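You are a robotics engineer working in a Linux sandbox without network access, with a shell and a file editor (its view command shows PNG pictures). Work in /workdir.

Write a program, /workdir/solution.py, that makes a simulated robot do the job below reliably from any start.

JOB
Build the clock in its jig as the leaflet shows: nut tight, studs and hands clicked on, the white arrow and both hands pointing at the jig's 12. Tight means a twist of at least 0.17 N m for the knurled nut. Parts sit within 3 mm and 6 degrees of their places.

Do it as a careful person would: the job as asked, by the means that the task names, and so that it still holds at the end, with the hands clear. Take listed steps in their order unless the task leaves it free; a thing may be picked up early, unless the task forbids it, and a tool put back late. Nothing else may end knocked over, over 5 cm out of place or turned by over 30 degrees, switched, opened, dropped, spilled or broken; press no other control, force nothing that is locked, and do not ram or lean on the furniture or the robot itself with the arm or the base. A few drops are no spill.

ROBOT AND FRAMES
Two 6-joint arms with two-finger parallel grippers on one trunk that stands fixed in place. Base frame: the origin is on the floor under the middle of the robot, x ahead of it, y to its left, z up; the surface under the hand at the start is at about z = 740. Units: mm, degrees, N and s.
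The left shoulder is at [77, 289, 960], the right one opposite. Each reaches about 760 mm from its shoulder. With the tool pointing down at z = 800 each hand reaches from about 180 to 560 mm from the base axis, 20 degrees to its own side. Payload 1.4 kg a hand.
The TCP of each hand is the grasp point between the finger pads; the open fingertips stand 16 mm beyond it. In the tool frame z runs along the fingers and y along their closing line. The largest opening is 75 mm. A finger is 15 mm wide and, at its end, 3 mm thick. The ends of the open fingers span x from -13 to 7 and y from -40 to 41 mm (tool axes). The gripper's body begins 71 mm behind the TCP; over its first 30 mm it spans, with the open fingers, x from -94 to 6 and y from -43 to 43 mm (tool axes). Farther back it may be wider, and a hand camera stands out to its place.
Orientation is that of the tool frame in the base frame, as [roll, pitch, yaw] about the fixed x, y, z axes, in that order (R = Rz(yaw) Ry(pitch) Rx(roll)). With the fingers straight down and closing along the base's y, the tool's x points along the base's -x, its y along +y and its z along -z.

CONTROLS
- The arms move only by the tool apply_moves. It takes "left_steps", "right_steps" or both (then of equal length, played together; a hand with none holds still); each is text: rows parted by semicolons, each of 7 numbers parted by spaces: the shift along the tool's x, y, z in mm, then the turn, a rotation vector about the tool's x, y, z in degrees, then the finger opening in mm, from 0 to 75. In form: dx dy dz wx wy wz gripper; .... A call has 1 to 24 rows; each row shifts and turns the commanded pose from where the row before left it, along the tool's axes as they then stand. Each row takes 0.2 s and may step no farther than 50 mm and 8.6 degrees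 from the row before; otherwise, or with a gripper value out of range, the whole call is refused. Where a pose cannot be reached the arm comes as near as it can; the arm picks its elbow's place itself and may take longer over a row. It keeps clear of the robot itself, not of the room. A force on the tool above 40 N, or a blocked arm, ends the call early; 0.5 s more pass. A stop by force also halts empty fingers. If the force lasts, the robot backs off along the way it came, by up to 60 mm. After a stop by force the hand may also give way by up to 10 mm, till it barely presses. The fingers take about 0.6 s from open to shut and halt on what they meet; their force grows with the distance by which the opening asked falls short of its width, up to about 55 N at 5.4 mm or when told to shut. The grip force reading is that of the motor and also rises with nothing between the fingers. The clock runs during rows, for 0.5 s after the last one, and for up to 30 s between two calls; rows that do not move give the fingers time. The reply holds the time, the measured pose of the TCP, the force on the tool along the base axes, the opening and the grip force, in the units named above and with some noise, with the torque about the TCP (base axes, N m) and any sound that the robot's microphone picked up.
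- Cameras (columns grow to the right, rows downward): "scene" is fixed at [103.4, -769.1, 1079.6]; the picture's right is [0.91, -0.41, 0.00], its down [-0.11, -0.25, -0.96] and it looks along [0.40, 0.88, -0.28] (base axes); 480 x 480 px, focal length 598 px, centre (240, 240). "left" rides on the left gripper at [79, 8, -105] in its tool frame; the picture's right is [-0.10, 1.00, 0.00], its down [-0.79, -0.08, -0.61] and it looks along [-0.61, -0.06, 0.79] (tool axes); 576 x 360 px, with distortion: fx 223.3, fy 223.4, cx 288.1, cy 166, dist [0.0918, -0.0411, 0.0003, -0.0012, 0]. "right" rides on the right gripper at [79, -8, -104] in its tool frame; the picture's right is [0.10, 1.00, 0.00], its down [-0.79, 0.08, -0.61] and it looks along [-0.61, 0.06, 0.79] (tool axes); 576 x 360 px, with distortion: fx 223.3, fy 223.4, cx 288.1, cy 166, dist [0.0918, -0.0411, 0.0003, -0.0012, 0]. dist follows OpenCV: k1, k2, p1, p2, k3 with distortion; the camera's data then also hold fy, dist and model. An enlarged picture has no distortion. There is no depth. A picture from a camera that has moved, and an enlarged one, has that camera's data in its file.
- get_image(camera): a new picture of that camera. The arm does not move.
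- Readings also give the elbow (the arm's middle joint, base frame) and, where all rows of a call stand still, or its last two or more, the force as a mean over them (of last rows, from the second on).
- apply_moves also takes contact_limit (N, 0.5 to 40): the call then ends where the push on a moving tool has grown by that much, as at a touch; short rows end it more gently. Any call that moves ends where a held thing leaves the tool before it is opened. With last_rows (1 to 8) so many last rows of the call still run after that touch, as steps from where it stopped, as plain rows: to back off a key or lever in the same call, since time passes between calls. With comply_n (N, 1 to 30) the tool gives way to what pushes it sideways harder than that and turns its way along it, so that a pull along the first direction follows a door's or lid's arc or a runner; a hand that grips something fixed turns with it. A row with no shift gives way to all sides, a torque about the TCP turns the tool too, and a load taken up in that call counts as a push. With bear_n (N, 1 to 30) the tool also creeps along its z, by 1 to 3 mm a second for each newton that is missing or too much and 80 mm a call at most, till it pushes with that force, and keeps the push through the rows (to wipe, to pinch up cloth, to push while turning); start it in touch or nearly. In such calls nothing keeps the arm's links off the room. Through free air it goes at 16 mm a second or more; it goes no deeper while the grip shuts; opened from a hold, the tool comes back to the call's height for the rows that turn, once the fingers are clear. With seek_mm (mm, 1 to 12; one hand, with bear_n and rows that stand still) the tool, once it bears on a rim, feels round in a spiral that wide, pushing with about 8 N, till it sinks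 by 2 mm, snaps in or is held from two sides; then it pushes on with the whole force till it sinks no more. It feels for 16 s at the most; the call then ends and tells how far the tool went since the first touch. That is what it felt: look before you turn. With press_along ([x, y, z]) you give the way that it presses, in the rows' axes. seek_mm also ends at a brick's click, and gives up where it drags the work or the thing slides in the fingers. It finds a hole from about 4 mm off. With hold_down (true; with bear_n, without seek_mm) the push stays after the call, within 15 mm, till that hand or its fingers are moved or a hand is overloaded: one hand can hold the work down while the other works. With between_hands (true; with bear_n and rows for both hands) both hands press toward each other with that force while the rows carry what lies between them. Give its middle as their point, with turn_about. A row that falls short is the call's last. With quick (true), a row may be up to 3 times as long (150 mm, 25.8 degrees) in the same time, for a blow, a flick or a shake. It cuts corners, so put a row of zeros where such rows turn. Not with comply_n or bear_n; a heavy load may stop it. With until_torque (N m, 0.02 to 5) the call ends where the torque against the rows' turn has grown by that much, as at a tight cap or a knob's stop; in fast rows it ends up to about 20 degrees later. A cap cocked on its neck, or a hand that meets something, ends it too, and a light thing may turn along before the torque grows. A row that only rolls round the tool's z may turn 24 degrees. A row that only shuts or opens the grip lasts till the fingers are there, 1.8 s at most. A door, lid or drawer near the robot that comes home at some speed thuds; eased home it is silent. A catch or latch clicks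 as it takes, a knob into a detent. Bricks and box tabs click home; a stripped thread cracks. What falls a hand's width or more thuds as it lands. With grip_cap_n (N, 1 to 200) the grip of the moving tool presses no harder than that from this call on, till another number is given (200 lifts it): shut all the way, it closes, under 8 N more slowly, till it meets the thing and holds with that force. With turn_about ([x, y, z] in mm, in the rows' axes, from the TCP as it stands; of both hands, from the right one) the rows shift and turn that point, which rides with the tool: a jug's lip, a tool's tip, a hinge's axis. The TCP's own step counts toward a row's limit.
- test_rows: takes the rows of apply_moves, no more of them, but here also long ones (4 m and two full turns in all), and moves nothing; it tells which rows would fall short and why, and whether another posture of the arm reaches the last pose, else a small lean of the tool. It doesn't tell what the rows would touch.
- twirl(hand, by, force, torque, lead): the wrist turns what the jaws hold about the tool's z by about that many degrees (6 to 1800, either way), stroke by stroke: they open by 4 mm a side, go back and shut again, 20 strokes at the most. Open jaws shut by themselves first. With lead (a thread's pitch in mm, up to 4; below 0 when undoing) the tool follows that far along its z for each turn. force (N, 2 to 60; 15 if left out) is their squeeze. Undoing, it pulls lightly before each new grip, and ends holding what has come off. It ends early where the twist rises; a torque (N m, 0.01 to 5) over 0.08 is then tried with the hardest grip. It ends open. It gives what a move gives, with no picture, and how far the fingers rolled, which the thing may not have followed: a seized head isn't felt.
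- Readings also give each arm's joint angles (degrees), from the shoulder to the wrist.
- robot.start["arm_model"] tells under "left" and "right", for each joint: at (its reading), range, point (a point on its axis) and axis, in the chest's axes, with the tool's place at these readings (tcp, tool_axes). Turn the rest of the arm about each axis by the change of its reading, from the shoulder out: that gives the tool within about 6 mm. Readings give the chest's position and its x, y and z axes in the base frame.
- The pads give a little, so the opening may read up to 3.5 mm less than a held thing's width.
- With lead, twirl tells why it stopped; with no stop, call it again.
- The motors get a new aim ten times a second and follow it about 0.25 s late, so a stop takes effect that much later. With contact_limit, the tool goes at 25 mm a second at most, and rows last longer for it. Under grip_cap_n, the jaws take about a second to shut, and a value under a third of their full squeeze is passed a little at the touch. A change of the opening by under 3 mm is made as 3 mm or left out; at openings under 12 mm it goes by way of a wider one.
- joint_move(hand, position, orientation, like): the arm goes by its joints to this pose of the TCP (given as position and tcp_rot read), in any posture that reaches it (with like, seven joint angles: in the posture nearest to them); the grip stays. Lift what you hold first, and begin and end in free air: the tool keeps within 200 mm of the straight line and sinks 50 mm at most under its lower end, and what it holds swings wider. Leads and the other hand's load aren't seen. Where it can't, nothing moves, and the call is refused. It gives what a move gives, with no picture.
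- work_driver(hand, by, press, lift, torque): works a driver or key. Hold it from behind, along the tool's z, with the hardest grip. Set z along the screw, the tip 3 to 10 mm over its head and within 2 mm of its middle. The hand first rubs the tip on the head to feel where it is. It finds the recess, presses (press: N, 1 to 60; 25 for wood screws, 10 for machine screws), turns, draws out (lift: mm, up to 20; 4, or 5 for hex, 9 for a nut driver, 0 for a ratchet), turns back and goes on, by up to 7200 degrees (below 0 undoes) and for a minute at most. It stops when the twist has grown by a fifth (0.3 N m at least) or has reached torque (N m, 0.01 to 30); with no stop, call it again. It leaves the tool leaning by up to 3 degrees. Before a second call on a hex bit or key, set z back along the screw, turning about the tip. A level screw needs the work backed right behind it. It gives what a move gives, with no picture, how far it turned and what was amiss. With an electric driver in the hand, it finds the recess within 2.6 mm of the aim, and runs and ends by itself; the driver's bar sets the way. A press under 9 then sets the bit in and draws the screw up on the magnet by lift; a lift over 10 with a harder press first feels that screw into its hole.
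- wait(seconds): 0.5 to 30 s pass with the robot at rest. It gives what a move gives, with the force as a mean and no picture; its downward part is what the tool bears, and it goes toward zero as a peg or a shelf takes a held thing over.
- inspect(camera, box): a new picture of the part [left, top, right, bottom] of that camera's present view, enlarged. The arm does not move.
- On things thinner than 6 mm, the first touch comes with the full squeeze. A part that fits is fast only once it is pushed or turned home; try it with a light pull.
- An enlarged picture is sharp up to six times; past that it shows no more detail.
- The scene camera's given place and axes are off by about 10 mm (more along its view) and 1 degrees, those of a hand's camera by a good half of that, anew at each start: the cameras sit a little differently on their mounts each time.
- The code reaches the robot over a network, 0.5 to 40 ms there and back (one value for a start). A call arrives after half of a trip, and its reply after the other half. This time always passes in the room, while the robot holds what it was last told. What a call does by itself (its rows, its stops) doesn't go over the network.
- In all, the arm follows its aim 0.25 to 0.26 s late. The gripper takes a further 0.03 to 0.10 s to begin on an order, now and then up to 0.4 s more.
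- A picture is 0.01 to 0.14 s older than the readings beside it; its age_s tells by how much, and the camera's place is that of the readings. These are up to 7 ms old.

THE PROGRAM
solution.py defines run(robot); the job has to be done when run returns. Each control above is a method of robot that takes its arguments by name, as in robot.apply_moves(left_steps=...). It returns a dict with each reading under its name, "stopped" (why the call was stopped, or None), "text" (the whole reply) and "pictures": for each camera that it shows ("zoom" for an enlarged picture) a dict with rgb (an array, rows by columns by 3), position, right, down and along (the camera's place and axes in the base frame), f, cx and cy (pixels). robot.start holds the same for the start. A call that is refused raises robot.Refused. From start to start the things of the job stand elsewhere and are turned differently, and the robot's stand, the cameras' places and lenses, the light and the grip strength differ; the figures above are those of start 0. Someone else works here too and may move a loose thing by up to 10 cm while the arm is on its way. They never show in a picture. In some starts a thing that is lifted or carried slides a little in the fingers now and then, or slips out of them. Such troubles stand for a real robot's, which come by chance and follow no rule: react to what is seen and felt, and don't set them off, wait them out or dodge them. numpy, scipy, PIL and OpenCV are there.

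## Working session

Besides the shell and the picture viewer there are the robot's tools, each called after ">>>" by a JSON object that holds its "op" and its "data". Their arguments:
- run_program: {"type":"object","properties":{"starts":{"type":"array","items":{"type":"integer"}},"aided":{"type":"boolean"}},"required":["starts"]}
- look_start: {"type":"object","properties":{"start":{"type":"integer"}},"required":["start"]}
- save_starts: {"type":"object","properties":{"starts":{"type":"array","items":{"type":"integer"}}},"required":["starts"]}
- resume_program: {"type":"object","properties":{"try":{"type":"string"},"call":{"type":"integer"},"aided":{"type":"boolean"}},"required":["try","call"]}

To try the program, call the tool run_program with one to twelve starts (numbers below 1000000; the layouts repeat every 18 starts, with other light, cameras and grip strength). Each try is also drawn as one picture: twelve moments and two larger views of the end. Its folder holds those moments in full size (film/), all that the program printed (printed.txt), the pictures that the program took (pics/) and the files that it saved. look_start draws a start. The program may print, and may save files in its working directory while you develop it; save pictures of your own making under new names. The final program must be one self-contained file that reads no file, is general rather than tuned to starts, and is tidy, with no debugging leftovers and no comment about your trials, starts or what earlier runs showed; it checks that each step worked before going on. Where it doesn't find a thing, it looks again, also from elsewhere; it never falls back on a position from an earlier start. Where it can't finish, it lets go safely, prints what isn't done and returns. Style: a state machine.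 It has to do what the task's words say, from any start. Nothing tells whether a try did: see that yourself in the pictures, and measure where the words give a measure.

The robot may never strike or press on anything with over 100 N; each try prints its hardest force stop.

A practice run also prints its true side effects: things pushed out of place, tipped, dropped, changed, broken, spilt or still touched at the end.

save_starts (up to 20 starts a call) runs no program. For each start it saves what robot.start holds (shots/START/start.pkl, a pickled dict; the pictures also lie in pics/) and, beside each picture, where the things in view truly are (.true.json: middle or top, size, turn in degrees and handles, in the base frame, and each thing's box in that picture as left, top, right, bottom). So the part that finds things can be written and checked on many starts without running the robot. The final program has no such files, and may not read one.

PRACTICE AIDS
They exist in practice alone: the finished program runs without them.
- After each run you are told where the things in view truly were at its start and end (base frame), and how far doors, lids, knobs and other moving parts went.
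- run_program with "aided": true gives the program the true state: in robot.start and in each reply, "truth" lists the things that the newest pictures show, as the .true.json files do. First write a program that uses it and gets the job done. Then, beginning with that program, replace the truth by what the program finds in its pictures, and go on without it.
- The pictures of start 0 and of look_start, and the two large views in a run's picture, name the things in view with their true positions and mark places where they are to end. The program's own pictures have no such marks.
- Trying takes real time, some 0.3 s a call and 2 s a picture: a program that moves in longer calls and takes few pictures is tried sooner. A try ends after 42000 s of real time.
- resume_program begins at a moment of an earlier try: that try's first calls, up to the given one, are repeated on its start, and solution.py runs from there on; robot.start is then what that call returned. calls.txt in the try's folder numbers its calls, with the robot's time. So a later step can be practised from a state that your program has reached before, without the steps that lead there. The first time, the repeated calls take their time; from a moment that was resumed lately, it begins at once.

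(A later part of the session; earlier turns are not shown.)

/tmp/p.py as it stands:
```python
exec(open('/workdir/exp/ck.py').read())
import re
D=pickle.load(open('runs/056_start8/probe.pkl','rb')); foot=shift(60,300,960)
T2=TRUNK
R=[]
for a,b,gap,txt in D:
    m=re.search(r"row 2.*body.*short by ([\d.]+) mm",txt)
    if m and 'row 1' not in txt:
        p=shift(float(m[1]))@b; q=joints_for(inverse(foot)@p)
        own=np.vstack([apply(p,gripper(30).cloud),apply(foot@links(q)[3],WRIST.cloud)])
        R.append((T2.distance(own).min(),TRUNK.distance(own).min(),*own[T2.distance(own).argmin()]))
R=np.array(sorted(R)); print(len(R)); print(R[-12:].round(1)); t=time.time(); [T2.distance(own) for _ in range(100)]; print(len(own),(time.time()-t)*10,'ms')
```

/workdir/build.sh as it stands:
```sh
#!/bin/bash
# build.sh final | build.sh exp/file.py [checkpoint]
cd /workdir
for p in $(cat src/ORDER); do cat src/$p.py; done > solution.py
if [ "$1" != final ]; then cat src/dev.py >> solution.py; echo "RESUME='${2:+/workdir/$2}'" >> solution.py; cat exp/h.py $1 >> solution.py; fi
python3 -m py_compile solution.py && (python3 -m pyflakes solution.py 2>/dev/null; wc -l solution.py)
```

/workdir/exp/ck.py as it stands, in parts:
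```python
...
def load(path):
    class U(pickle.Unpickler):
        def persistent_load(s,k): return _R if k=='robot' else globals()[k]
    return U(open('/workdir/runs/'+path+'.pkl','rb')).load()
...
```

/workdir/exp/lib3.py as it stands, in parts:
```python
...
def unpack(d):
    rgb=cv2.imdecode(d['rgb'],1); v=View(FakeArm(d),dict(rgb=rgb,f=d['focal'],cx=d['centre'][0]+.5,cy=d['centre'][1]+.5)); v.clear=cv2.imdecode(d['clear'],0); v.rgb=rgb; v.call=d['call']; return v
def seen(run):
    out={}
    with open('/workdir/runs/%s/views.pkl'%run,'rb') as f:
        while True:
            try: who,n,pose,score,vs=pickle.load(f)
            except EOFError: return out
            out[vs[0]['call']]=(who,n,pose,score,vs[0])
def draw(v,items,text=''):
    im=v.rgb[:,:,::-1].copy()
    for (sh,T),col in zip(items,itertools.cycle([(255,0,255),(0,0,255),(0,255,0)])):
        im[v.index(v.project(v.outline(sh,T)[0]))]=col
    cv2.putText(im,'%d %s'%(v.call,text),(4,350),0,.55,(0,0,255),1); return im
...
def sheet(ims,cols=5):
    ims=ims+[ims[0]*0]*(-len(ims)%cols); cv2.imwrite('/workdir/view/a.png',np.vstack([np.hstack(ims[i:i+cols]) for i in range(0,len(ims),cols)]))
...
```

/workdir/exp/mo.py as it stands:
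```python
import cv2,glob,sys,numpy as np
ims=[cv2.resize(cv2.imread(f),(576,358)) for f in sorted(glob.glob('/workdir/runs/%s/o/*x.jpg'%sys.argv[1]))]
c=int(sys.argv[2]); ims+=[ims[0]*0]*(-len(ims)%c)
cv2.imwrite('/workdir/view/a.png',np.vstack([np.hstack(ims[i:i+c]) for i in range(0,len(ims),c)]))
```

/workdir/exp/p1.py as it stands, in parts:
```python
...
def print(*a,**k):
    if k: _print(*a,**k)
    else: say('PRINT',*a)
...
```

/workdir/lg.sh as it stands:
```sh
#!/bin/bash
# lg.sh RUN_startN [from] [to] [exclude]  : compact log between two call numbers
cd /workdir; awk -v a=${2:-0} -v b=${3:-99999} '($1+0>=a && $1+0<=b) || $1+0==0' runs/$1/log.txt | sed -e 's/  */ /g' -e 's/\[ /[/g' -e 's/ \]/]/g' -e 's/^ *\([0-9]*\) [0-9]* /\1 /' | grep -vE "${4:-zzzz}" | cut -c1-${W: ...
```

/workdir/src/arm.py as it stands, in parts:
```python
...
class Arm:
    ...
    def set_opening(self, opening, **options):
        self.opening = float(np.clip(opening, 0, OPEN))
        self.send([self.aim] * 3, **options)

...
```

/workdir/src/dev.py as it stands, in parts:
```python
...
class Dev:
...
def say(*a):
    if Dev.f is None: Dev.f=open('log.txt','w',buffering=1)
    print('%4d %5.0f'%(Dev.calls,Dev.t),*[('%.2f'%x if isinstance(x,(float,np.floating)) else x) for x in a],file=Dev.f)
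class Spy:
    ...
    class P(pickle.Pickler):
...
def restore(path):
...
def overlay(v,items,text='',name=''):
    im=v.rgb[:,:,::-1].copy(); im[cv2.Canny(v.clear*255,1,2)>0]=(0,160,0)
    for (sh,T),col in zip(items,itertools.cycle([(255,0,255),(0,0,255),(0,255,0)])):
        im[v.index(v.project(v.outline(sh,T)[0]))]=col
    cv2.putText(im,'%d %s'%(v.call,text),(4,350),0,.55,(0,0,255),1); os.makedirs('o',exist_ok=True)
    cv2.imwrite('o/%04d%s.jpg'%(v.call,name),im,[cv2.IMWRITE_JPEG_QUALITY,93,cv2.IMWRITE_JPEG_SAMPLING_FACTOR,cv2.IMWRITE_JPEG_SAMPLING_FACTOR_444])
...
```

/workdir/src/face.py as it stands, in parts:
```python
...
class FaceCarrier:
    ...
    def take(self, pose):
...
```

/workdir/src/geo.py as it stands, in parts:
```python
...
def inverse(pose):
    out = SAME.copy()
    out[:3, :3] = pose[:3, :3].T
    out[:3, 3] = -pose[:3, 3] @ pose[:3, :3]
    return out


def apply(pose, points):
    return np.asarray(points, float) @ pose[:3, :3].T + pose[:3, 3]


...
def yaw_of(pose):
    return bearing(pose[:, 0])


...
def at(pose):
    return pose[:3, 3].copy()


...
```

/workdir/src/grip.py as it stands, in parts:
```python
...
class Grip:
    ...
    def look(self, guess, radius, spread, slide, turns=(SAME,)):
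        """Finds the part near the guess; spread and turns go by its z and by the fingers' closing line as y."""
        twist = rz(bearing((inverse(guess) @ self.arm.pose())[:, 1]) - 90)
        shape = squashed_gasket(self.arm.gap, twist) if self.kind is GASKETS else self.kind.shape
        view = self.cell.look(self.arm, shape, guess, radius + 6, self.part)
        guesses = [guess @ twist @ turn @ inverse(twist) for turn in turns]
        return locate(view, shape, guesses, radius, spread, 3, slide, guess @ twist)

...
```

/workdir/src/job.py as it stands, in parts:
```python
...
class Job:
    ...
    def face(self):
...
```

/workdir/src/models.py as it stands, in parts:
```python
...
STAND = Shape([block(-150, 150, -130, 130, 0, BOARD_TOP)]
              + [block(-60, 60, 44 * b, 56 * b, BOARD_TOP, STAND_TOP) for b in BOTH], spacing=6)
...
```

>>> {"op": "resume_program", "data": {"try": "073_start97", "call": 1085}}

```text
start 97: the program ran to its end; ended at 1817 s after 11 calls; force stops 0; side effects: none; picture: runs/078_start97/film.png
truly, at the start (base frame, mm): clock jig middle [568.0, 190.0, 764.0], turned -90.0 degrees; clock movement middle [621.0, -38.0, 777.0], turned 65.0 degrees; rubber gasket middle [453.0, -210.0, 759.0], turned -90.0 degrees; poured clock face middle [545.0, 525.0, 782.0], turned -59.0 degrees; brass washer middle [388.0, -210.0, 758.0], turned -90.0 degrees; knurled nut middle [603.0, -110.0, 754.0], turned -90.0 degrees; quarter stud middle [350.0, 29.0, 748.0], turned -1.0 degrees; hour stud middle [415.0, -66.0, 759.0], turned -90.0 degrees; hour stud middle [459.0, -110.0, 759.0], turned -90.0 degrees; quarter stud middle [371.0, -154.0, 759.0], turned -90.0 degrees; hour stud middle [482.0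, 61.0, 746.0], turned -86.0 degrees; hour stud middle [324.0, -65.0, 746.0], turned -111.0 degrees; quarter stud middle [415.0, -110.0, 759.0], turned -90.0 degrees; hour stud middle [459.0, -154.0, 759.0], turned -90.0 degrees; hour stud middle [365.0, 69.0, 746.0], turned 138.0 degrees; quarter stud middle [459.0, -66.0, 759.0], turned -90.0 degrees
truly, at the end (base frame, mm): clock jig middle [568.0, 190.0, 764.0], turned -90.0 degrees; poured clock face middle [558.0, 190.0, 785.0], turned -89.0 degrees; knurled nut middle [558.0, 190.0, 795.0], turned -59.0 degrees; quarter stud middle [642.0, 192.0, 790.0], turned -55.0 degrees; hour stud middle [485.0, 231.0, 790.0], turned -52.0 degrees; hour stud middle [459.0, -109.0, 759.0], turned -90.0 degrees; quarter stud middle [560.0, 106.0, 790.0], turned -59.0 degrees; hour stud middle [482.0, 61.0, 746.0], turned -86.0 degrees; hour stud middle [486.0, 147.0, 790.0], turned 131.0 degrees; quarter stud middle [557.0, 274.0, 790.0], turned -40.0 degrees; hour stud middle [599.0, 264.0, 790.0], turned -64.0 degrees; hour stud middle [370.0, -22.0, 759.0], turned -105.0 degrees; quarter stud middle [474.0, 189.0, 790.0], turned -59.0 degrees; hour stud middle [329.0, -104.0, 746.0], turned -130.0 degrees; hour stud middle [517.0, 117.0, 790.0], turned -59.0 degrees; hour hand middle [539.0, -165.0, 761.0], turned -90.0 degrees
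```

```bash
cd /workdir && cat runs/078_start97/log.txt | cut -c1-260; python3 exp/mo.py 078_start97 3
```

```text
2011  1817 END
```

View /workdir/view/a.png

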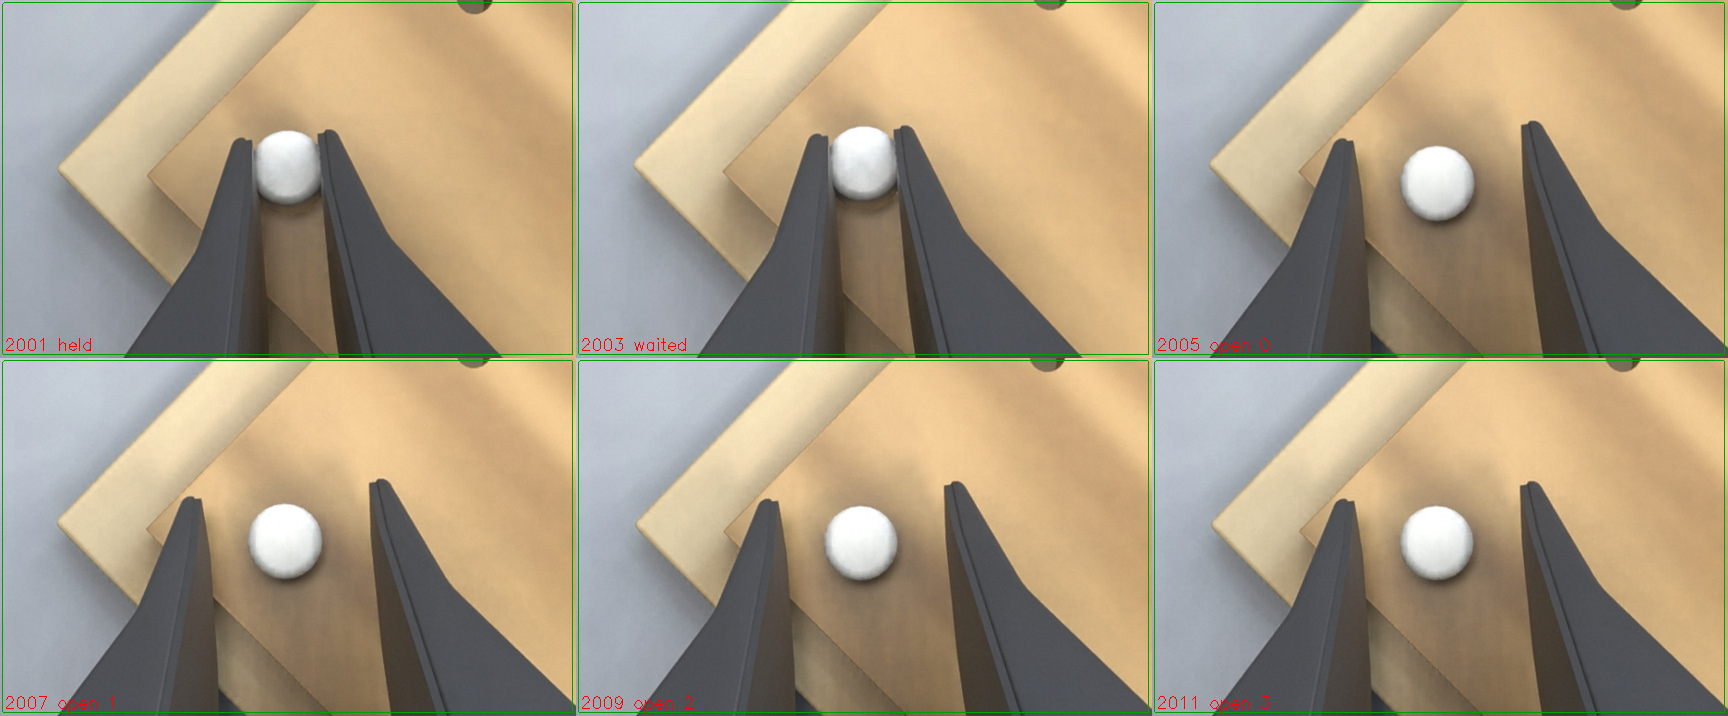

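```bash
cd /workdir && cat > exp/x1.py <<'E'
exec(open('/workdir/exp/p1.py').read().split("def run(robot):")[0])
def snap(arm,p,tag):
    v=arm.look(p,40,masked=False); overlay(v,[],tag,'x')
def run(robot):
    spy=Spy(robot); job=Dev.job=restore('/workdir/runs/073_start97/ck_1050.pkl'); Dev.calls=2000
    cell=job.cell; arm=cell.left; arm.take(robot.start); arm.opening=0; arm.aim=arm.joints
    p=np.array([364.9,-16.7,762.])
    snap(arm,p,'held')
    for cap in (7,3,1):
        arm.set_opening(0,grip_cap_n=cap); snap(arm,p,'cap %d'%cap)
    arm.set_opening(26); snap(arm,p,'open')
    say('END')
E
./build.sh exp/x1.py
```

```text
2463 solution.py
```

>>> {"op": "resume_program", "data": {"try": "073_start97", "call": 1085}}

```text
start 97: the program ran to its end; ended at 1815 s after 9 calls; force stops 0; side effects: none; picture: runs/079_start97/film.png
truly, at the start (base frame, mm): clock jig middle [568.0, 190.0, 764.0], turned -90.0 degrees; clock movement middle [621.0, -38.0, 777.0], turned 65.0 degrees; rubber gasket middle [453.0, -210.0, 759.0], turned -90.0 degrees; poured clock face middle [545.0, 525.0, 782.0], turned -59.0 degrees; brass washer middle [388.0, -210.0, 758.0], turned -90.0 degrees; knurled nut middle [603.0, -110.0, 754.0], turned -90.0 degrees; quarter stud middle [350.0, 29.0, 748.0], turned -1.0 degrees; hour stud middle [415.0, -66.0, 759.0], turned -90.0 degrees; hour stud middle [459.0, -110.0, 759.0], turned -90.0 degrees; quarter stud middle [371.0, -154.0, 759.0], turned -90.0 degrees; hour stud middle [482.0, 61.0, 746.0], turned -86.0 degrees; hour stud middle [324.0, -65.0, 746.0], turned -111.0 degrees; quarter stud middle [415.0, -110.0, 759.0], turned -90.0 degrees; hour stud middle [459.0, -154.0, 759.0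], turned -90.0 degrees; hour stud middle [365.0, 69.0, 746.0], turned 138.0 degrees; quarter stud middle [459.0, -66.0, 759.0], turned -90.0 degrees
truly, at the end (base frame, mm): clock jig middle [568.0, 190.0, 764.0], turned -90.0 degrees; poured clock face middle [558.0, 190.0, 785.0], turned -89.0 degrees; knurled nut middle [558.0, 190.0, 795.0], turned -59.0 degrees; quarter stud middle [642.0, 192.0, 790.0], turned -55.0 degrees; hour stud middle [485.0, 231.0, 790.0], turned -52.0 degrees; hour stud middle [459.0, -109.0, 759.0], turned -90.0 degrees; quarter stud middle [560.0, 106.0, 790.0], turned -59.0 degrees; hour stud middle [482.0, 61.0, 746.0], turned -86.0 degrees; hour stud middle [486.0, 147.0, 790.0], turned 131.0 degrees; quarter stud middle [557.0, 274.0, 790.0], turned -40.0 degrees; hour stud middle [599.0, 264.0, 790.0], turned -64.0 degrees; hour stud middle [370.0, -22.0, 759.0], turned -105.0 degrees; quarter stud middle [474.0, 189.0, 790.0], turned -59.0 degrees; hour stud middle [329.0, -104.0, 746.0], turned -130.0 degrees; hour stud middle [517.0, 117.0, 790.0], turned -59.0 degrees; hour hand middle [539.0, -165.0, 761.0], turned -90.0 degrees
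```

```bash
cd /workdir && cat runs/079_start97/log.txt | cut -c1-260; python3 exp/mo.py 079_start97 3
```

```text
2002  1812    opening 0 l [359.9 -22.9 781.1] F [-1.    2.2   0.01] gap 10.8
2004  1813    opening 0 l [360.  -22.8 781.1] F [-1.29  2.36  0.11] gap 10.8
2006  1814    opening 0 l [359.8 -23.1 781.1] F [-1.29  2.49  0.57] gap 10.8
2008  1815    opening 26 l [360.  -23.1 781.2] F [-0.31  0.55 -0.02] gap 25.9
2009  1815 END
```

View /workdir/view/a.png

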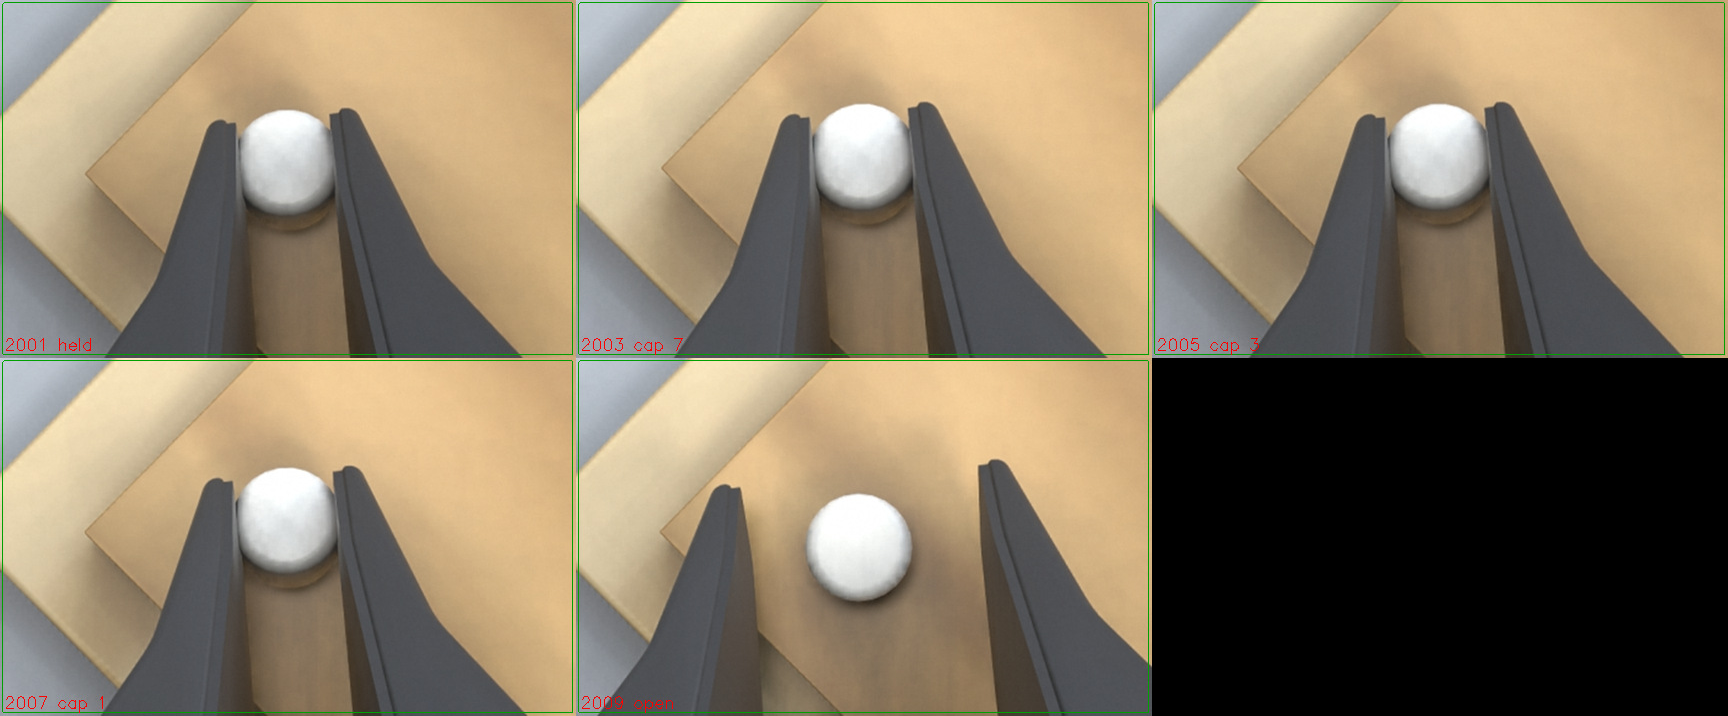

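```bash
cd /workdir && ./lg.sh 073_start92 1496 1530 "see refit" | cut -c1-200; echo; ./lg.sh 073_start99 462 500 | cut -c1-220
```

```text
0 == checkpoint STATE SURVEY real 0 cpu 1
1496 see look HOUR_STUD 0.65/0.58 [683.9 225.9 802.7] yaw -180.0 lean 1.1
1496 held vs plan [-1.1 -0.1 0.4] [0. 0.9 0.1]
1498 reach l [0.4 -0.3 -1.1] F [-0.5 0.4 -0.6] gap 10.4
1499 LOWER 5.6 l [-0.5 -0.1 4.] F [-5.8 -0.1 2.2] gap 10.4
1500 see look HOUR_STUD 0.68/0.48 [682.7 224.6 791.9] yaw 180.0 lean 2.1
1500 held vs plan [-0.7 -0. 0.] [0. 2.9 0.1]
1501 SEEN [-1.3 -0.3 5.2] 
1502 stir l [-0.2 -0.8 -3.5] F [2.7 0. 0.9] gap 10.4
1503 see look HOUR_STUD 0.73/0.40 [682.6 224. 788.7] yaw 179.9 lean 2.1
1503 held vs plan [-0.4 0.1 -0.6] [0. 3. 0.1]
1504 SEEN [-1.2 0.2 1.3] 
1504 FELT hour stud True
1505 settle press [0 0 -7] l [0.4 0.3 -1.3] F [-3.9 0.3 6.] gap 10.4
1506 settle press [0 0 -11] l [-0.5 -1. -2.8] F [-2.4 0.1 10.3] gap 10.4
1507 >> apply_moves heard: snap
1507 settle press [0 0 -15] l [-2.5 -0.5 -5.3] F [-5.6 1.1 15.7] gap 10.1
1510 opening 26 l [677.5 224.9 806.9] F [-2.64 0.37 -0.5] gap 26.3
1511 == checkpoint install hour stud real 2882 cpu 129
1511 plan hour stud [538.3 361.9 754.7] y149 l90 l@[538. 362. 755.] h-31 t5 > l@[440. 255. 746.] h90 t5 > l@[440. 255. 746.] h-90 t-35 > l@[683. 140. 788.] h30 t55 face
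1514 recognise hour stud True 0.54/0.36/1.00 [536.7 363.2 754.7] y-30 l90.0
1514 plan hour stud [536.7 363.2 754.7] y149 l90 l@[537. 363. 755.] h-31 t5 > l@[440. 255. 746.] h90 t5 > l@[440. 255. 746.] h-90 t-35 > l@[683. 140. 788.] h30 t55 face
1514 LEG hour stud l90 l@[537. 363. 755.] h-31 t5 > l@[440. 255. 746.] h90 t5 
1515 opening 26 l [504.6 366.6 871.] F [0.04 -0.1 0.17] gap 26.6
1518 reach l [0.4 1.7 8.5] F [-1.2 0.7 3.9] gap 26.6
1519 see look HOUR_STUD 0.53/1.00 [536.2 361.2 755.6] yaw 12.3 lean 90.1
1521 reach l [-0.6 4.7 22.9] F [-1.9 0.7 8.2] gap 26.6
1522 see look HOUR_STUD 0.53/1.00 [536.4 362.1 754.4] yaw -61.2 lean 90.1
1523 LOWER 32.0 l [532.4 368. 794.] F [-5.1 -0.9 15.9] gap 26.6
1524 >> apply_moves stopped in row 1 (left hand): the force on the tool passed its limit at 124 N (the readings are from after the stop); the commanded pose is now the me
1525 PRINT Trying again: the left arm was stopped: stopped in row 1 (left hand): the force on the tool passed its limit at 124 N (the readings are from after the stop); t
1527 opening 26 l [527.4 364.2 766.6] F [-1.35 -0.37 0.77] gap 26.6
1528 plan hour stud [536.4 362.1 754.4] y149 l90 l@[536. 362. 754.] h59 t25 > l@[455. 180. 746.] h-0 t25 > l@[455. 180. 746.] h90 t-35 > l@[683. 140. 788.] h30 t55 face

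0 == checkpoint STATE SURVEY real 0 cpu 1
463 opening 38 r [381.1 90.5 759.9] F [-0.8 -0.73 0.11] gap 38.2
464 plan washer [382.4 92.1 740.2] y-60 l0 l@[382. 92. 740.] h-30 t10 > l@[525. 233. 788.] h-4 t10 face
470 recognise washer True 0.78/0.66/1.00 [382.4 90.1 739.8] y1 l0.1
470 plan washer [382.4 90.1 739.8] y1 l0 l@[382. 90. 740.] h-29 t10 > l@[525. 233. 788.] h-4 t10 face
470 LEG washer l0 l@[382. 90. 740.] h-29 t10 > l@[525. 233. 788.] h-4 t10 face
471 opening 38 l [344.6 108.5 867.8] F [0.1 0.09 -0.03] gap 38.1
474 reach l [-0.7 -0.5 0.4] F [0.2 -0.7 0.2] gap 38.1
475 see look WASHER 0.76/1.00 [383.5 90.3 739.3] yaw 0.9 lean 0.2
477 reach l [0.5 -0. 0.2] F [-0.4 0.4 0.] gap 38.1
478 see look WASHER 0.74/1.00 [383.9 89.8 739.] yaw 0.9 lean 0.2
479 LOWER 5.0 l [384.8 89.2 758.] F [-1.4 0.9 6.4] gap 38.1
480 opening 0 l [385.2 89.6 758.] F [-1.31 0.92 5.2] gap 22.4
481 opening 0 l [385. 89.4 758.] F [-0.37 0.14 5.52] gap 22.1
483 >> apply_moves stopped in row 12 (left hand): the held thing left the tool; the commanded pose is now the measured one
484 PRINT Trying again: the left arm was stopped: stopped in row 12 (left hand): the held thing left the tool; the commanded pose is now the measured one.
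486 opening 38 l [525.9 232.4 864.3] F [-2.08 0.23 -0.36] gap 38.1
487 plan washer [524.8 232.5 788.1] y26 l0 l@[525. 232. 788.] h46 t10 > l@[525. 233. 788.] h46 t10 face
490 recognise washer False 0.32/0.16/0.83 [534.1 232.6 788.1] y31 l20.0
493 recognise washer False 0.20/0.11/0.81 [534.3 242.4 788.2] y26 l0.6
498 see refit TRAY 0.81/0.69 [420.7 -43.2 739.9] yaw -0.5 lean 0.1
```

```bash
cd /workdir && ./lg.sh 073_start100 255 330 | cut -c1-220; grep -E "PRINT" runs/073_start100/log.txt | cut -c1-200
```

```text
0 == checkpoint STATE SURVEY real 0 cpu 1
275 recognise hour stud True 0.65/0.51/1.00 [399.4 68.1 745.7] y172 l90.0
277 == checkpoint STATE MOVEMENT real 340 cpu 53
277 == checkpoint install movement real 340 cpu 53
277 plan movement [650.5 -6.8 740.8] y-248 l0 l@[650. -7. 741.] h-23 t45 > l@[399. 203. 740.] h-20 t45 > l@[399. 203. 740.] h-0 t15 > l@[566. 192. 762.] h-22 t15 jig
280 recognise movement True 0.73/0.64/0.91 [652.7 -13.8 742.1] y112 l11.0
280 plan movement [652.7 -13.8 742.1] y-247 l0 l@[653. -14. 742.] h-22 t45 > l@[399. 203. 740.] h-20 t45 > l@[399. 203. 740.] h-0 t15 > l@[566. 192. 762.] h-22 t15 jig
280 LEG movement l11 l@[653. -14. 742.] h-22 t45 > l@[399. 203. 740.] h-20 t45 
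281 opening 22 l [584. 34.1 856.4] F [-1.98 0.79 -0.1] gap 22.1
284 reach l [-2.5 1.5 -5.7] F [-5.4 1.8 -0.6] gap 22.1
285 see look MOVEMENT 0.58/0.95 [653.1 -16. 744.7] yaw 111.9 lean 10.8
288 reach l [0.2 1.1 0.5] F [0.8 -0.4 -0.6] gap 22.1
289 see look MOVEMENT 0.54/1.00 [653.9 -15. 745.5] yaw 112.1 lean 10.7
290 opening 0 l [651.4 -9.8 783.] F [-1.13 0.59 -0.31] gap 6.5
291 opening 0 l [651.5 -9.8 783.1] F [-3.24 1.92 -0.65] gap 6.5
293 >> apply_moves stopped in row 5 (left hand): the held thing left the tool; the commanded pose is now the measured one
294 PRINT Trying again: the left arm was stopped: stopped in row 5 (left hand): the held thing left the tool; the commanded pose is now the measured one.
296 opening 22 l [642.2 13.8 812.7] F [-0.51 0.25 -0.34] gap 22.1
297 plan movement [643.6 9.4 748.] y-246 l0 r@[644. 9. 748.] h25 t44 > r@[429. 128. 740.] h40 t45 > l@[429. 128. 740.] h-0 t15 > l@[566. 192. 762.] h-22 t15 jig
304 recognise movement False 0.20/0.11/1.00 [656. -2.4 736.6] y-91 l6.0
307 recognise movement False 0.21/0.03/1.00 [654.4 23.4 737.1] y93 l2.3
310 see refit TRAY 0.86/0.68 [406.6 -86. 739.9] yaw 0.1 lean 0.1
 294   245 PRINT Trying again: the left arm was stopped: stopped in row 5 (left hand): the held thing left the tool; the commanded pose is now the measured one.
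 417   373 PRINT MOVEMENT: no loose movement is to be seen.
 863   729 PRINT MOVEMENT: no loose movement is to be seen.
1326  1093 PRINT MOVEMENT: no loose movement is to be seen.
1334  1105 PRINT Not done: the movement is not in its nest; the gasket is not on the shaft; the face is not on the shaft; the arrow does not point at the jig's 12; the washer is not on the shaft; the 
```

```bash
cd /workdir && python3 - <<'E'
import glob,cv2,numpy as np
def o(r,c): return cv2.resize(cv2.imread(sorted(glob.glob('/workdir/runs/%s/o/%04d*'%(r,c)))[-1]),(576,360))
ims=[o('073_start92',c) for c in (1514,1519,1522)]+[o('073_start99',c) for c in (478,490,493)]+[o('073_start100',c) for c in (289,304,307)]
cv2.imwrite('view/a.png',np.vstack([np.hstack(ims[i:i+3]) for i in range(0,9,3)]))
E
grep -n "STAND" runs/073_start92/log.txt | head -5; ls runs/073_start100/film
```

```text
15:  37    47    see discover STAND 0.79/0.52 [576.9 447.3 738.8] yaw 1.8 lean 0.0
16:  38    47    see discover STAND 0.77/0.45 [576.5 447.2 739. ] yaw 1.7 lean 0.0
00_0s.png
01_38s.png
02_81s.png
03_129s.png
04_185s.png
05_262s.png
06_363s.png
07_496s.png
08_690s.png
09_812s.png
10_951s.png
11_1105s.png
```

View /workdir/view/a.png

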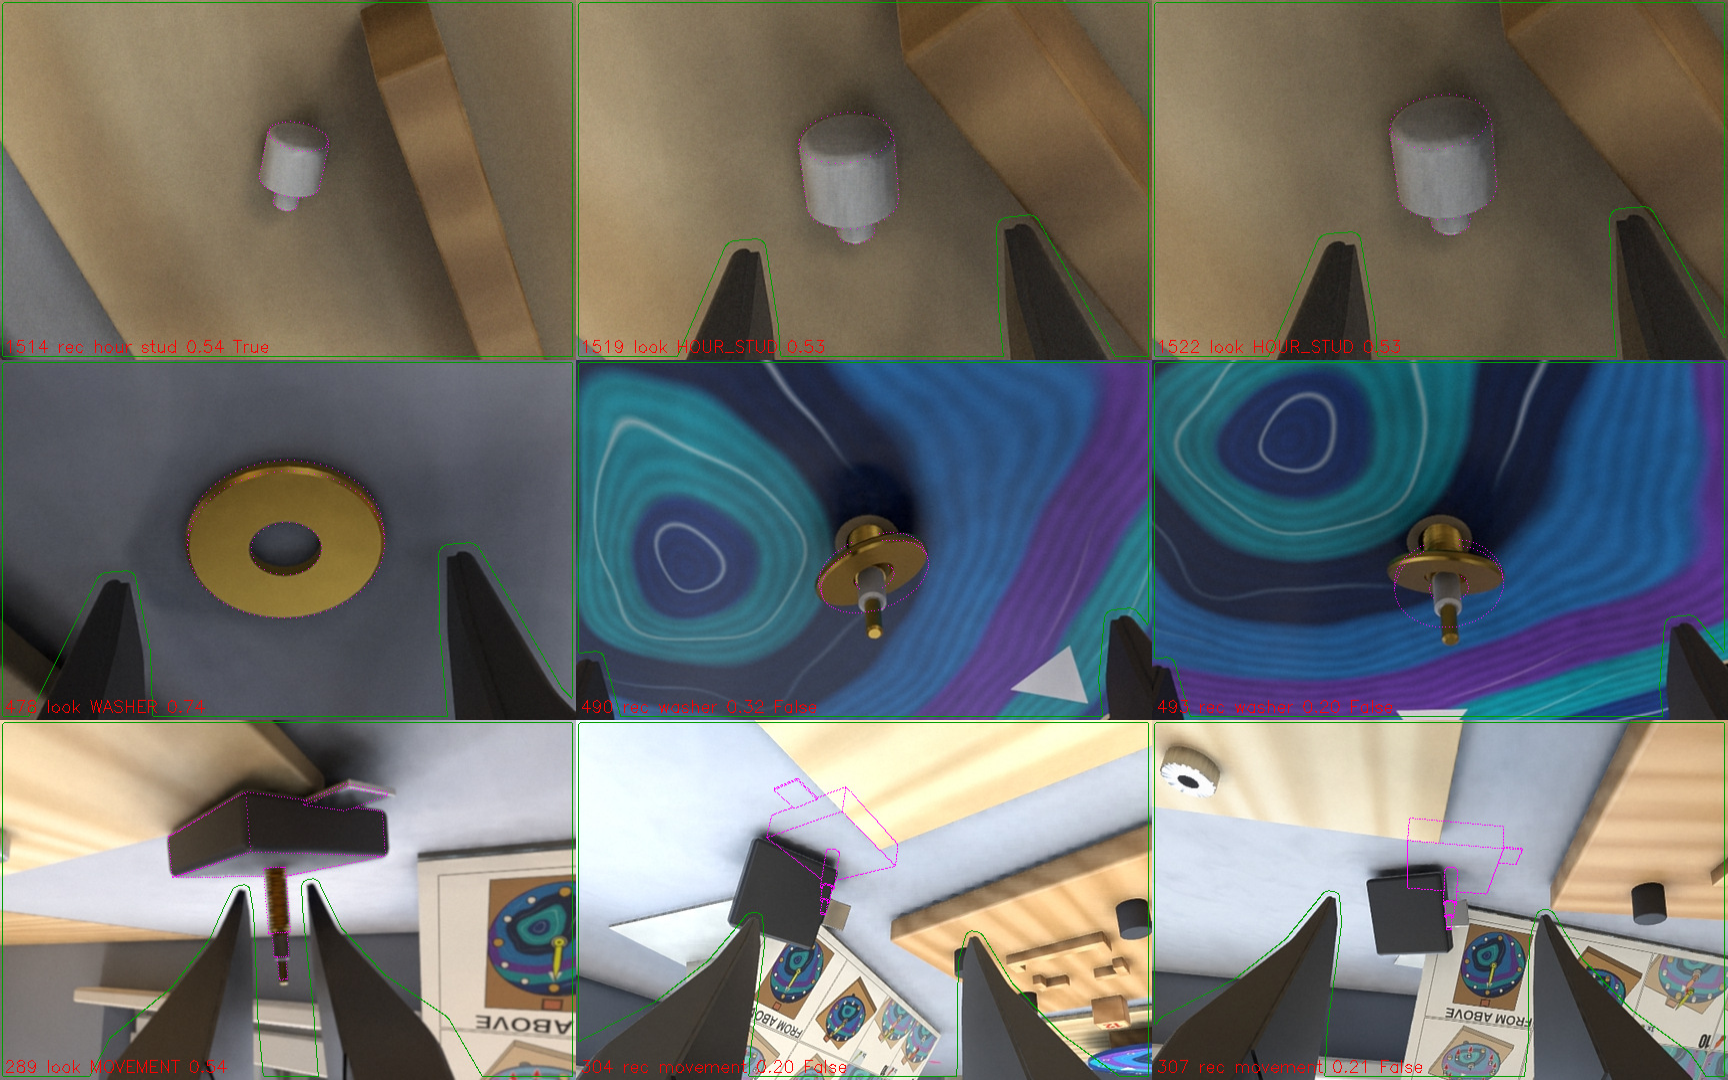

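```bash
cd /workdir && cat exp/ck.py; cat src/dev.py; cat exp/h.py
```

```text
# offline: load a checkpoint with the current sources
exec(open('/workdir/exp/lib3.py').read())
class _R:
    class Refused(Exception): pass
def load(path):
    class U(pickle.Unpickler):
        def persistent_load(s,k): return _R if k=='robot' else globals()[k]
    return U(open('/workdir/runs/'+path+'.pkl','rb')).load()
def G(g):
    t=np.degrees(np.arcsin(np.clip(-g.pose[2,0],-1,1)))
    return '%s@%s h%.0f t%.0f %s'%(g.arm.side[0],at(g.rest.pose).round(),bearing(-g.pose[:,0]),t,g.rest.base.name if g.rest.base else '')
def picture(run,n):
    import json
    d=json.load(open('/workdir/runs/%s/pics/%03d_zoom.json'%(run,n))); d['rgb']=cv2.imread('/workdir/runs/%s/pics/%03d_zoom.png'%(run,n))[:,:,::-1].copy(); return d
def view_of(arm,run,n,gap=75):
    d=picture(run,n); arm.joints=joints_for(inverse(arm.foot)@camera_pose(d)@inverse(arm.mount)); v=View(arm,d); v.rgb=d['rgb']; v.call=n
    v.cover(gripper(gap),v.tool,2+v.focal/300); return v


# ================================================================ DEV HARNESS (not part of the final program)
import os, pickle, sys, time, traceback
cv2.setNumThreads(1)
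try:
    import ctypes, glob as _g
    for _l in _g.glob(os.path.dirname(np.__file__)+'/../numpy.libs/libscipy_openblas*'): ctypes.CDLL(_l).scipy_openblas_set_num_threads64_(1)
except Exception as e: print(e)
np.set_printoptions(precision=2, suppress=True, linewidth=200)
class Dev:
    calls=0; t=0; pics=0; f=None; robot=None; t0=time.time(); overlays=True
def say(*a):
    if Dev.f is None: Dev.f=open('log.txt','w',buffering=1)
    print('%4d %5.0f'%(Dev.calls,Dev.t),*[('%.2f'%x if isinstance(x,(float,np.floating)) else x) for x in a],file=Dev.f)
class Spy:
    def __init__(s,robot): s.r=robot; s.start=robot.start; s.Refused=robot.Refused; Dev.robot=s
    def __getattr__(s,name):
        def call(**k):
            Dev.calls+=1; r=getattr(s.r,name)(**k); Dev.t=r.get('t',Dev.t); Dev.last=r
            if name not in('inspect','get_image'):
                extra=[l for l in r['text'].split('\n') if l.strip() and not l.startswith(('left_','right_','t:','chest')) and 'joints allow a turn' not in l and not l.startswith('stops so far')]
                if extra: say('   >>',name,' | '.join(extra)[:400])
            return r
        return call
def _names(): return {id(v):k for k,v in globals().items() if isinstance(v,Shape) or type(v).__name__=='Kind'}
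def save(obj,tag=''):
    N=_names(); 
    class P(pickle.Pickler):
        def persistent_id(s,o):
            if o is Dev.robot: return 'robot'
            if isinstance(o,type) and globals().get(o.__name__) is o and o.__module__==Spy.__module__: return o.__name__
            return N.get(id(o))
    with open('ck_%d.pkl'%Dev.calls,'wb') as f: P(f).dump(obj)
    say('== checkpoint',tag,'real %.0f cpu %.0f'%(time.time()-Dev.t0,time.process_time()))
def restore(path):
    if not path.endswith('.pkl'):
        import glob
        st=Dev.robot.start; best=[]
        for lg in glob.glob(path+'*/log.txt'):
            for l in open(lg):
                if '== checkpoint' in l and abs(float(l.split()[1])-st['t'])<12:
                    f=os.path.dirname(lg)+'/ck_%s.pkl'%l.split()[0]; c=restore(f).cell
                    best.append((sum(np.linalg.norm(at(a.as_read(a.joints))-st[a.side+'_position']) for a in c.arms),f))
        path=min(best)[1]; say('resuming',min(best))
    class U(pickle.Unpickler):
        def persistent_load(s,k): return Dev.robot if k=='robot' else globals()[k]
    if 'ck_' in path: Dev.calls=int(path.split('_')[-1][:-4])
    return U(open(path,'rb')).load()
_vinit=View.__init__
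def _vi(s,arm,picture): _vinit(s,arm,picture); s.rgb=picture['rgb']; s.call=Dev.calls
View.__init__=_vi
def overlay(v,items,text='',name=''):
    im=v.rgb[:,:,::-1].copy(); im[cv2.Canny(v.clear*255,1,2)>0]=(0,160,0)
    for (sh,T),col in zip(items,itertools.cycle([(255,0,255),(0,0,255),(0,255,0)])):
        im[v.index(v.project(v.outline(sh,T)[0]))]=col
    cv2.putText(im,'%d %s'%(v.call,text),(4,350),0,.55,(0,0,255),1); os.makedirs('o',exist_ok=True)
    cv2.imwrite('o/%04d%s.jpg'%(v.call,name),im,[cv2.IMWRITE_JPEG_QUALITY,93,cv2.IMWRITE_JPEG_SAMPLING_FACTOR,cv2.IMWRITE_JPEG_SAMPLING_FACTOR_444])
_fit,_best=fit,best_of; _of={}
def fit(view,shape,*a,**k):
    m=_fit(view,shape,*a,**k); views=[view]
    if len(_of)>300: _of.pop(next(iter(_of)))
    _of[id(m.pose)]=(views,shape,m); return m
def best_of(ms):
    m=_best(list(ms))
    if id(m.pose) in _of:
        views,shape,_=_of[id(m.pose)]; n=_names().get(id(shape),'?'); who=sys._getframe(1).f_code.co_name
        if who=='locate': who=sys._getframe(2).f_code.co_name
        say('   see',who,n,'%.2f/%.2f'%(m.score,m.seen),at(m.pose).round(1),'yaw %.1f lean %.1f'%(yaw_of(m.pose),lean_of(m.pose)))
        with open('views.pkl','ab') as f: pickle.dump((who,n,m.pose,m.score,[pack(v) for v in views]),f)
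        if Dev.overlays: overlay(views[-1],[(shape,m.pose)],'%s %s %.2f'%(who,n,m.score),n)
    _of.clear(); return m

def pack(v): return dict(call=v.call,eye=v.eye,tool=v.tool,focal=v.focal,centre=v.centre,side=v.arm.side,joints=v.joints,gap=v.arm.gap,clear=cv2.imencode('.png',v.clear)[1],rgb=cv2.imencode('.jpg',v.rgb,[cv2.IMWRITE_JPEG_QUALITY,97,cv2.IMWRITE_JPEG_SAMPLING_FACTOR,cv2.IMWRITE_JPEG_SAMPLING_FACTOR_444])[1])
```

```bash
cd /workdir && cat exp/lib3.py; cat > exp/q1.py <<'E'
exec(open('/workdir/exp/ck.py').read())
job=load('073_start92/ck_1511'); c=job.cell
print(at(c.stand.pose),yaw_of(c.stand.pose))
V={v[4][0]['call']:v for v in seen('073_start92')}
ims=[]
for n in (37,38,1514,1519):
    v=unpack(V[n][4][0]); ims.append(draw(v,[(STAND,c.stand.pose)]))
sheet(ims,2)
E
python3 exp/q1.py
```

```text
import os,sys,pickle,glob,time
os.environ['OPENBLAS_NUM_THREADS']='1'
exec(''.join(open('/workdir/src/%s.py'%p).read() for p in open('/workdir/src/ORDER').read().split()))
np.set_printoptions(precision=2,suppress=True,linewidth=200)
class FakeArm:
    def __init__(s,d): s.d=d; s.joints=d['joints']; s.side=d['side']; s.gap=d['gap']
    def camera(s): return s.d['eye']
    def pose(s): return s.d['tool']
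def unpack(d):
    rgb=cv2.imdecode(d['rgb'],1); v=View(FakeArm(d),dict(rgb=rgb,f=d['focal'],cx=d['centre'][0]+.5,cy=d['centre'][1]+.5)); v.clear=cv2.imdecode(d['clear'],0); v.rgb=rgb; v.call=d['call']; return v
def seen(run):
    out={}
    with open('/workdir/runs/%s/views.pkl'%run,'rb') as f:
        while True:
            try: who,n,pose,score,vs=pickle.load(f)
            except EOFError: return out
            out[vs[0]['call']]=(who,n,pose,score,vs[0])
def draw(v,items,text=''):
    im=v.rgb[:,:,::-1].copy()
    for (sh,T),col in zip(items,itertools.cycle([(255,0,255),(0,0,255),(0,255,0)])):
        im[v.index(v.project(v.outline(sh,T)[0]))]=col
    cv2.putText(im,'%d %s'%(v.call,text),(4,350),0,.55,(0,0,255),1); return im
def crop(v,sh,T,text='',half=70,k=3):
    c=v.project(apply(T,sh.middle)); half=int(sh.radius*1.3*v.scale(at(T))); k=150/half
    M=np.array([[k,0,150-k*c[0]],[0,k,150-k*c[1]]]); im=cv2.warpAffine(v.rgb[:,:,::-1].copy(),M,(300,300),flags=cv2.INTER_CUBIC)
    for p in v.project(v.outline(sh,T)[0])@M[:,:2].T+M[:,2]: cv2.circle(im,tuple(int(x) for x in p.round()),1,(255,0,255),-1)
    cv2.putText(im,'%d %s'%(v.call,text),(4,292),0,.45,(0,0,255),1); return im
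def sheet(ims,cols=5):
    ims=ims+[ims[0]*0]*(-len(ims)%cols); cv2.imwrite('/workdir/view/a.png',np.vstack([np.hstack(ims[i:i+cols]) for i in range(0,len(ims),cols)]))
def P(p): return '%s y%.0f l%.1f'%(at(p).round(1),yaw_of(p),lean_of(p))
[576.48 447.17 740.  ] 1.7335373574803912Traceback (most recent call last):
  File "/workdir/exp/q1.py", line 4, in <module>
    V={v[4][0]['call']:v for v in seen('073_start92')}
       ~^^^
TypeError: 'int' object is not subscriptable
```

```bash
cd /workdir && cat > exp/q1.py <<'E'
exec(open('/workdir/exp/ck.py').read())
job=load('073_start92/ck_1511'); c=job.cell
V=seen('073_start92')
ims=[]
for n in (37,38,1514,1519):
    v=unpack(V[n][4]); ims.append(draw(v,[(STAND,c.stand.pose)]))
sheet(ims,2)
E
python3 exp/q1.py
```

```text
(no output)
```

View /workdir/view/a.png

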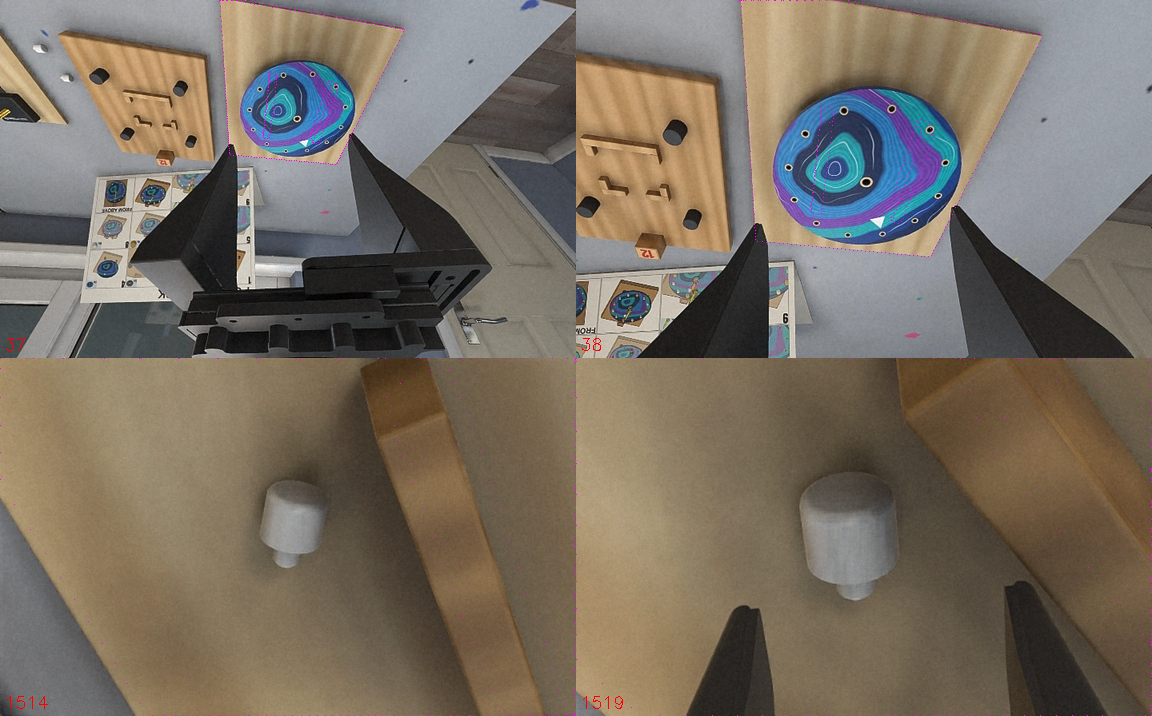

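```bash
cd /workdir && cat > exp/q1.py <<'E'
exec(open('/workdir/exp/ck.py').read())
ims=[]
for r in ['073_start92','073_start90','073_start91','073_start93','073_start94','073_start95']:
    cks=sorted(int(f.split('_')[-1][:-4]) for f in glob.glob('runs/%s/ck_*.pkl'%r))
    c0=load('%s/ck_%d'%(r,cks[1])).cell; c=load('%s/ck_%d'%(r,cks[-1])).cell
    print(r,P(c.stand.pose),'face',at(inverse(c0.stand.pose)@c0.face.pose))
    V=seen(r); best=None
    for n,v in V.items():
        if n>600 and v[4]['focal']<450:
            loc=apply(inverse(v[4]['eye']),apply(c.stand.pose,[0,-50,30]))
            px=loc[:2]/loc[2]*v[4]['focal']+v[4]['centre']
            s=abs(px[0]-288)/288+abs(px[1]-120)/180
            if loc[2]>0 and (best is None or s<best[0]): best=(s,n)
    ims.append(draw(unpack(V[best[1]][4]),[(STAND,c.stand.pose)],r))
sheet(ims,3)
E
python3 exp/q1.py
```

```text
073_start92 [576.5 447.2 740. ] y2 l0.0 face [-4.75 -5.04 39.  ]
073_start90 [481.7 478.2 740. ] y-8 l0.0 face [ 4.11  3.14 39.  ]
073_start91 [391.9 572.6 740. ] y2 l0.0 face [-9.76 -5.8  39.  ]
073_start93 [446.2 448.2 740. ] y-13 l0.0 face [ 0.9  -2.85 39.  ]
073_start94 [410.4 507.5 740. ] y-0 l0.0 face [-0.29  1.2  39.  ]
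073_start95 [533.6 517.5 740. ] y10 l0.0 face [-3.68 -1.28 39.  ]
```

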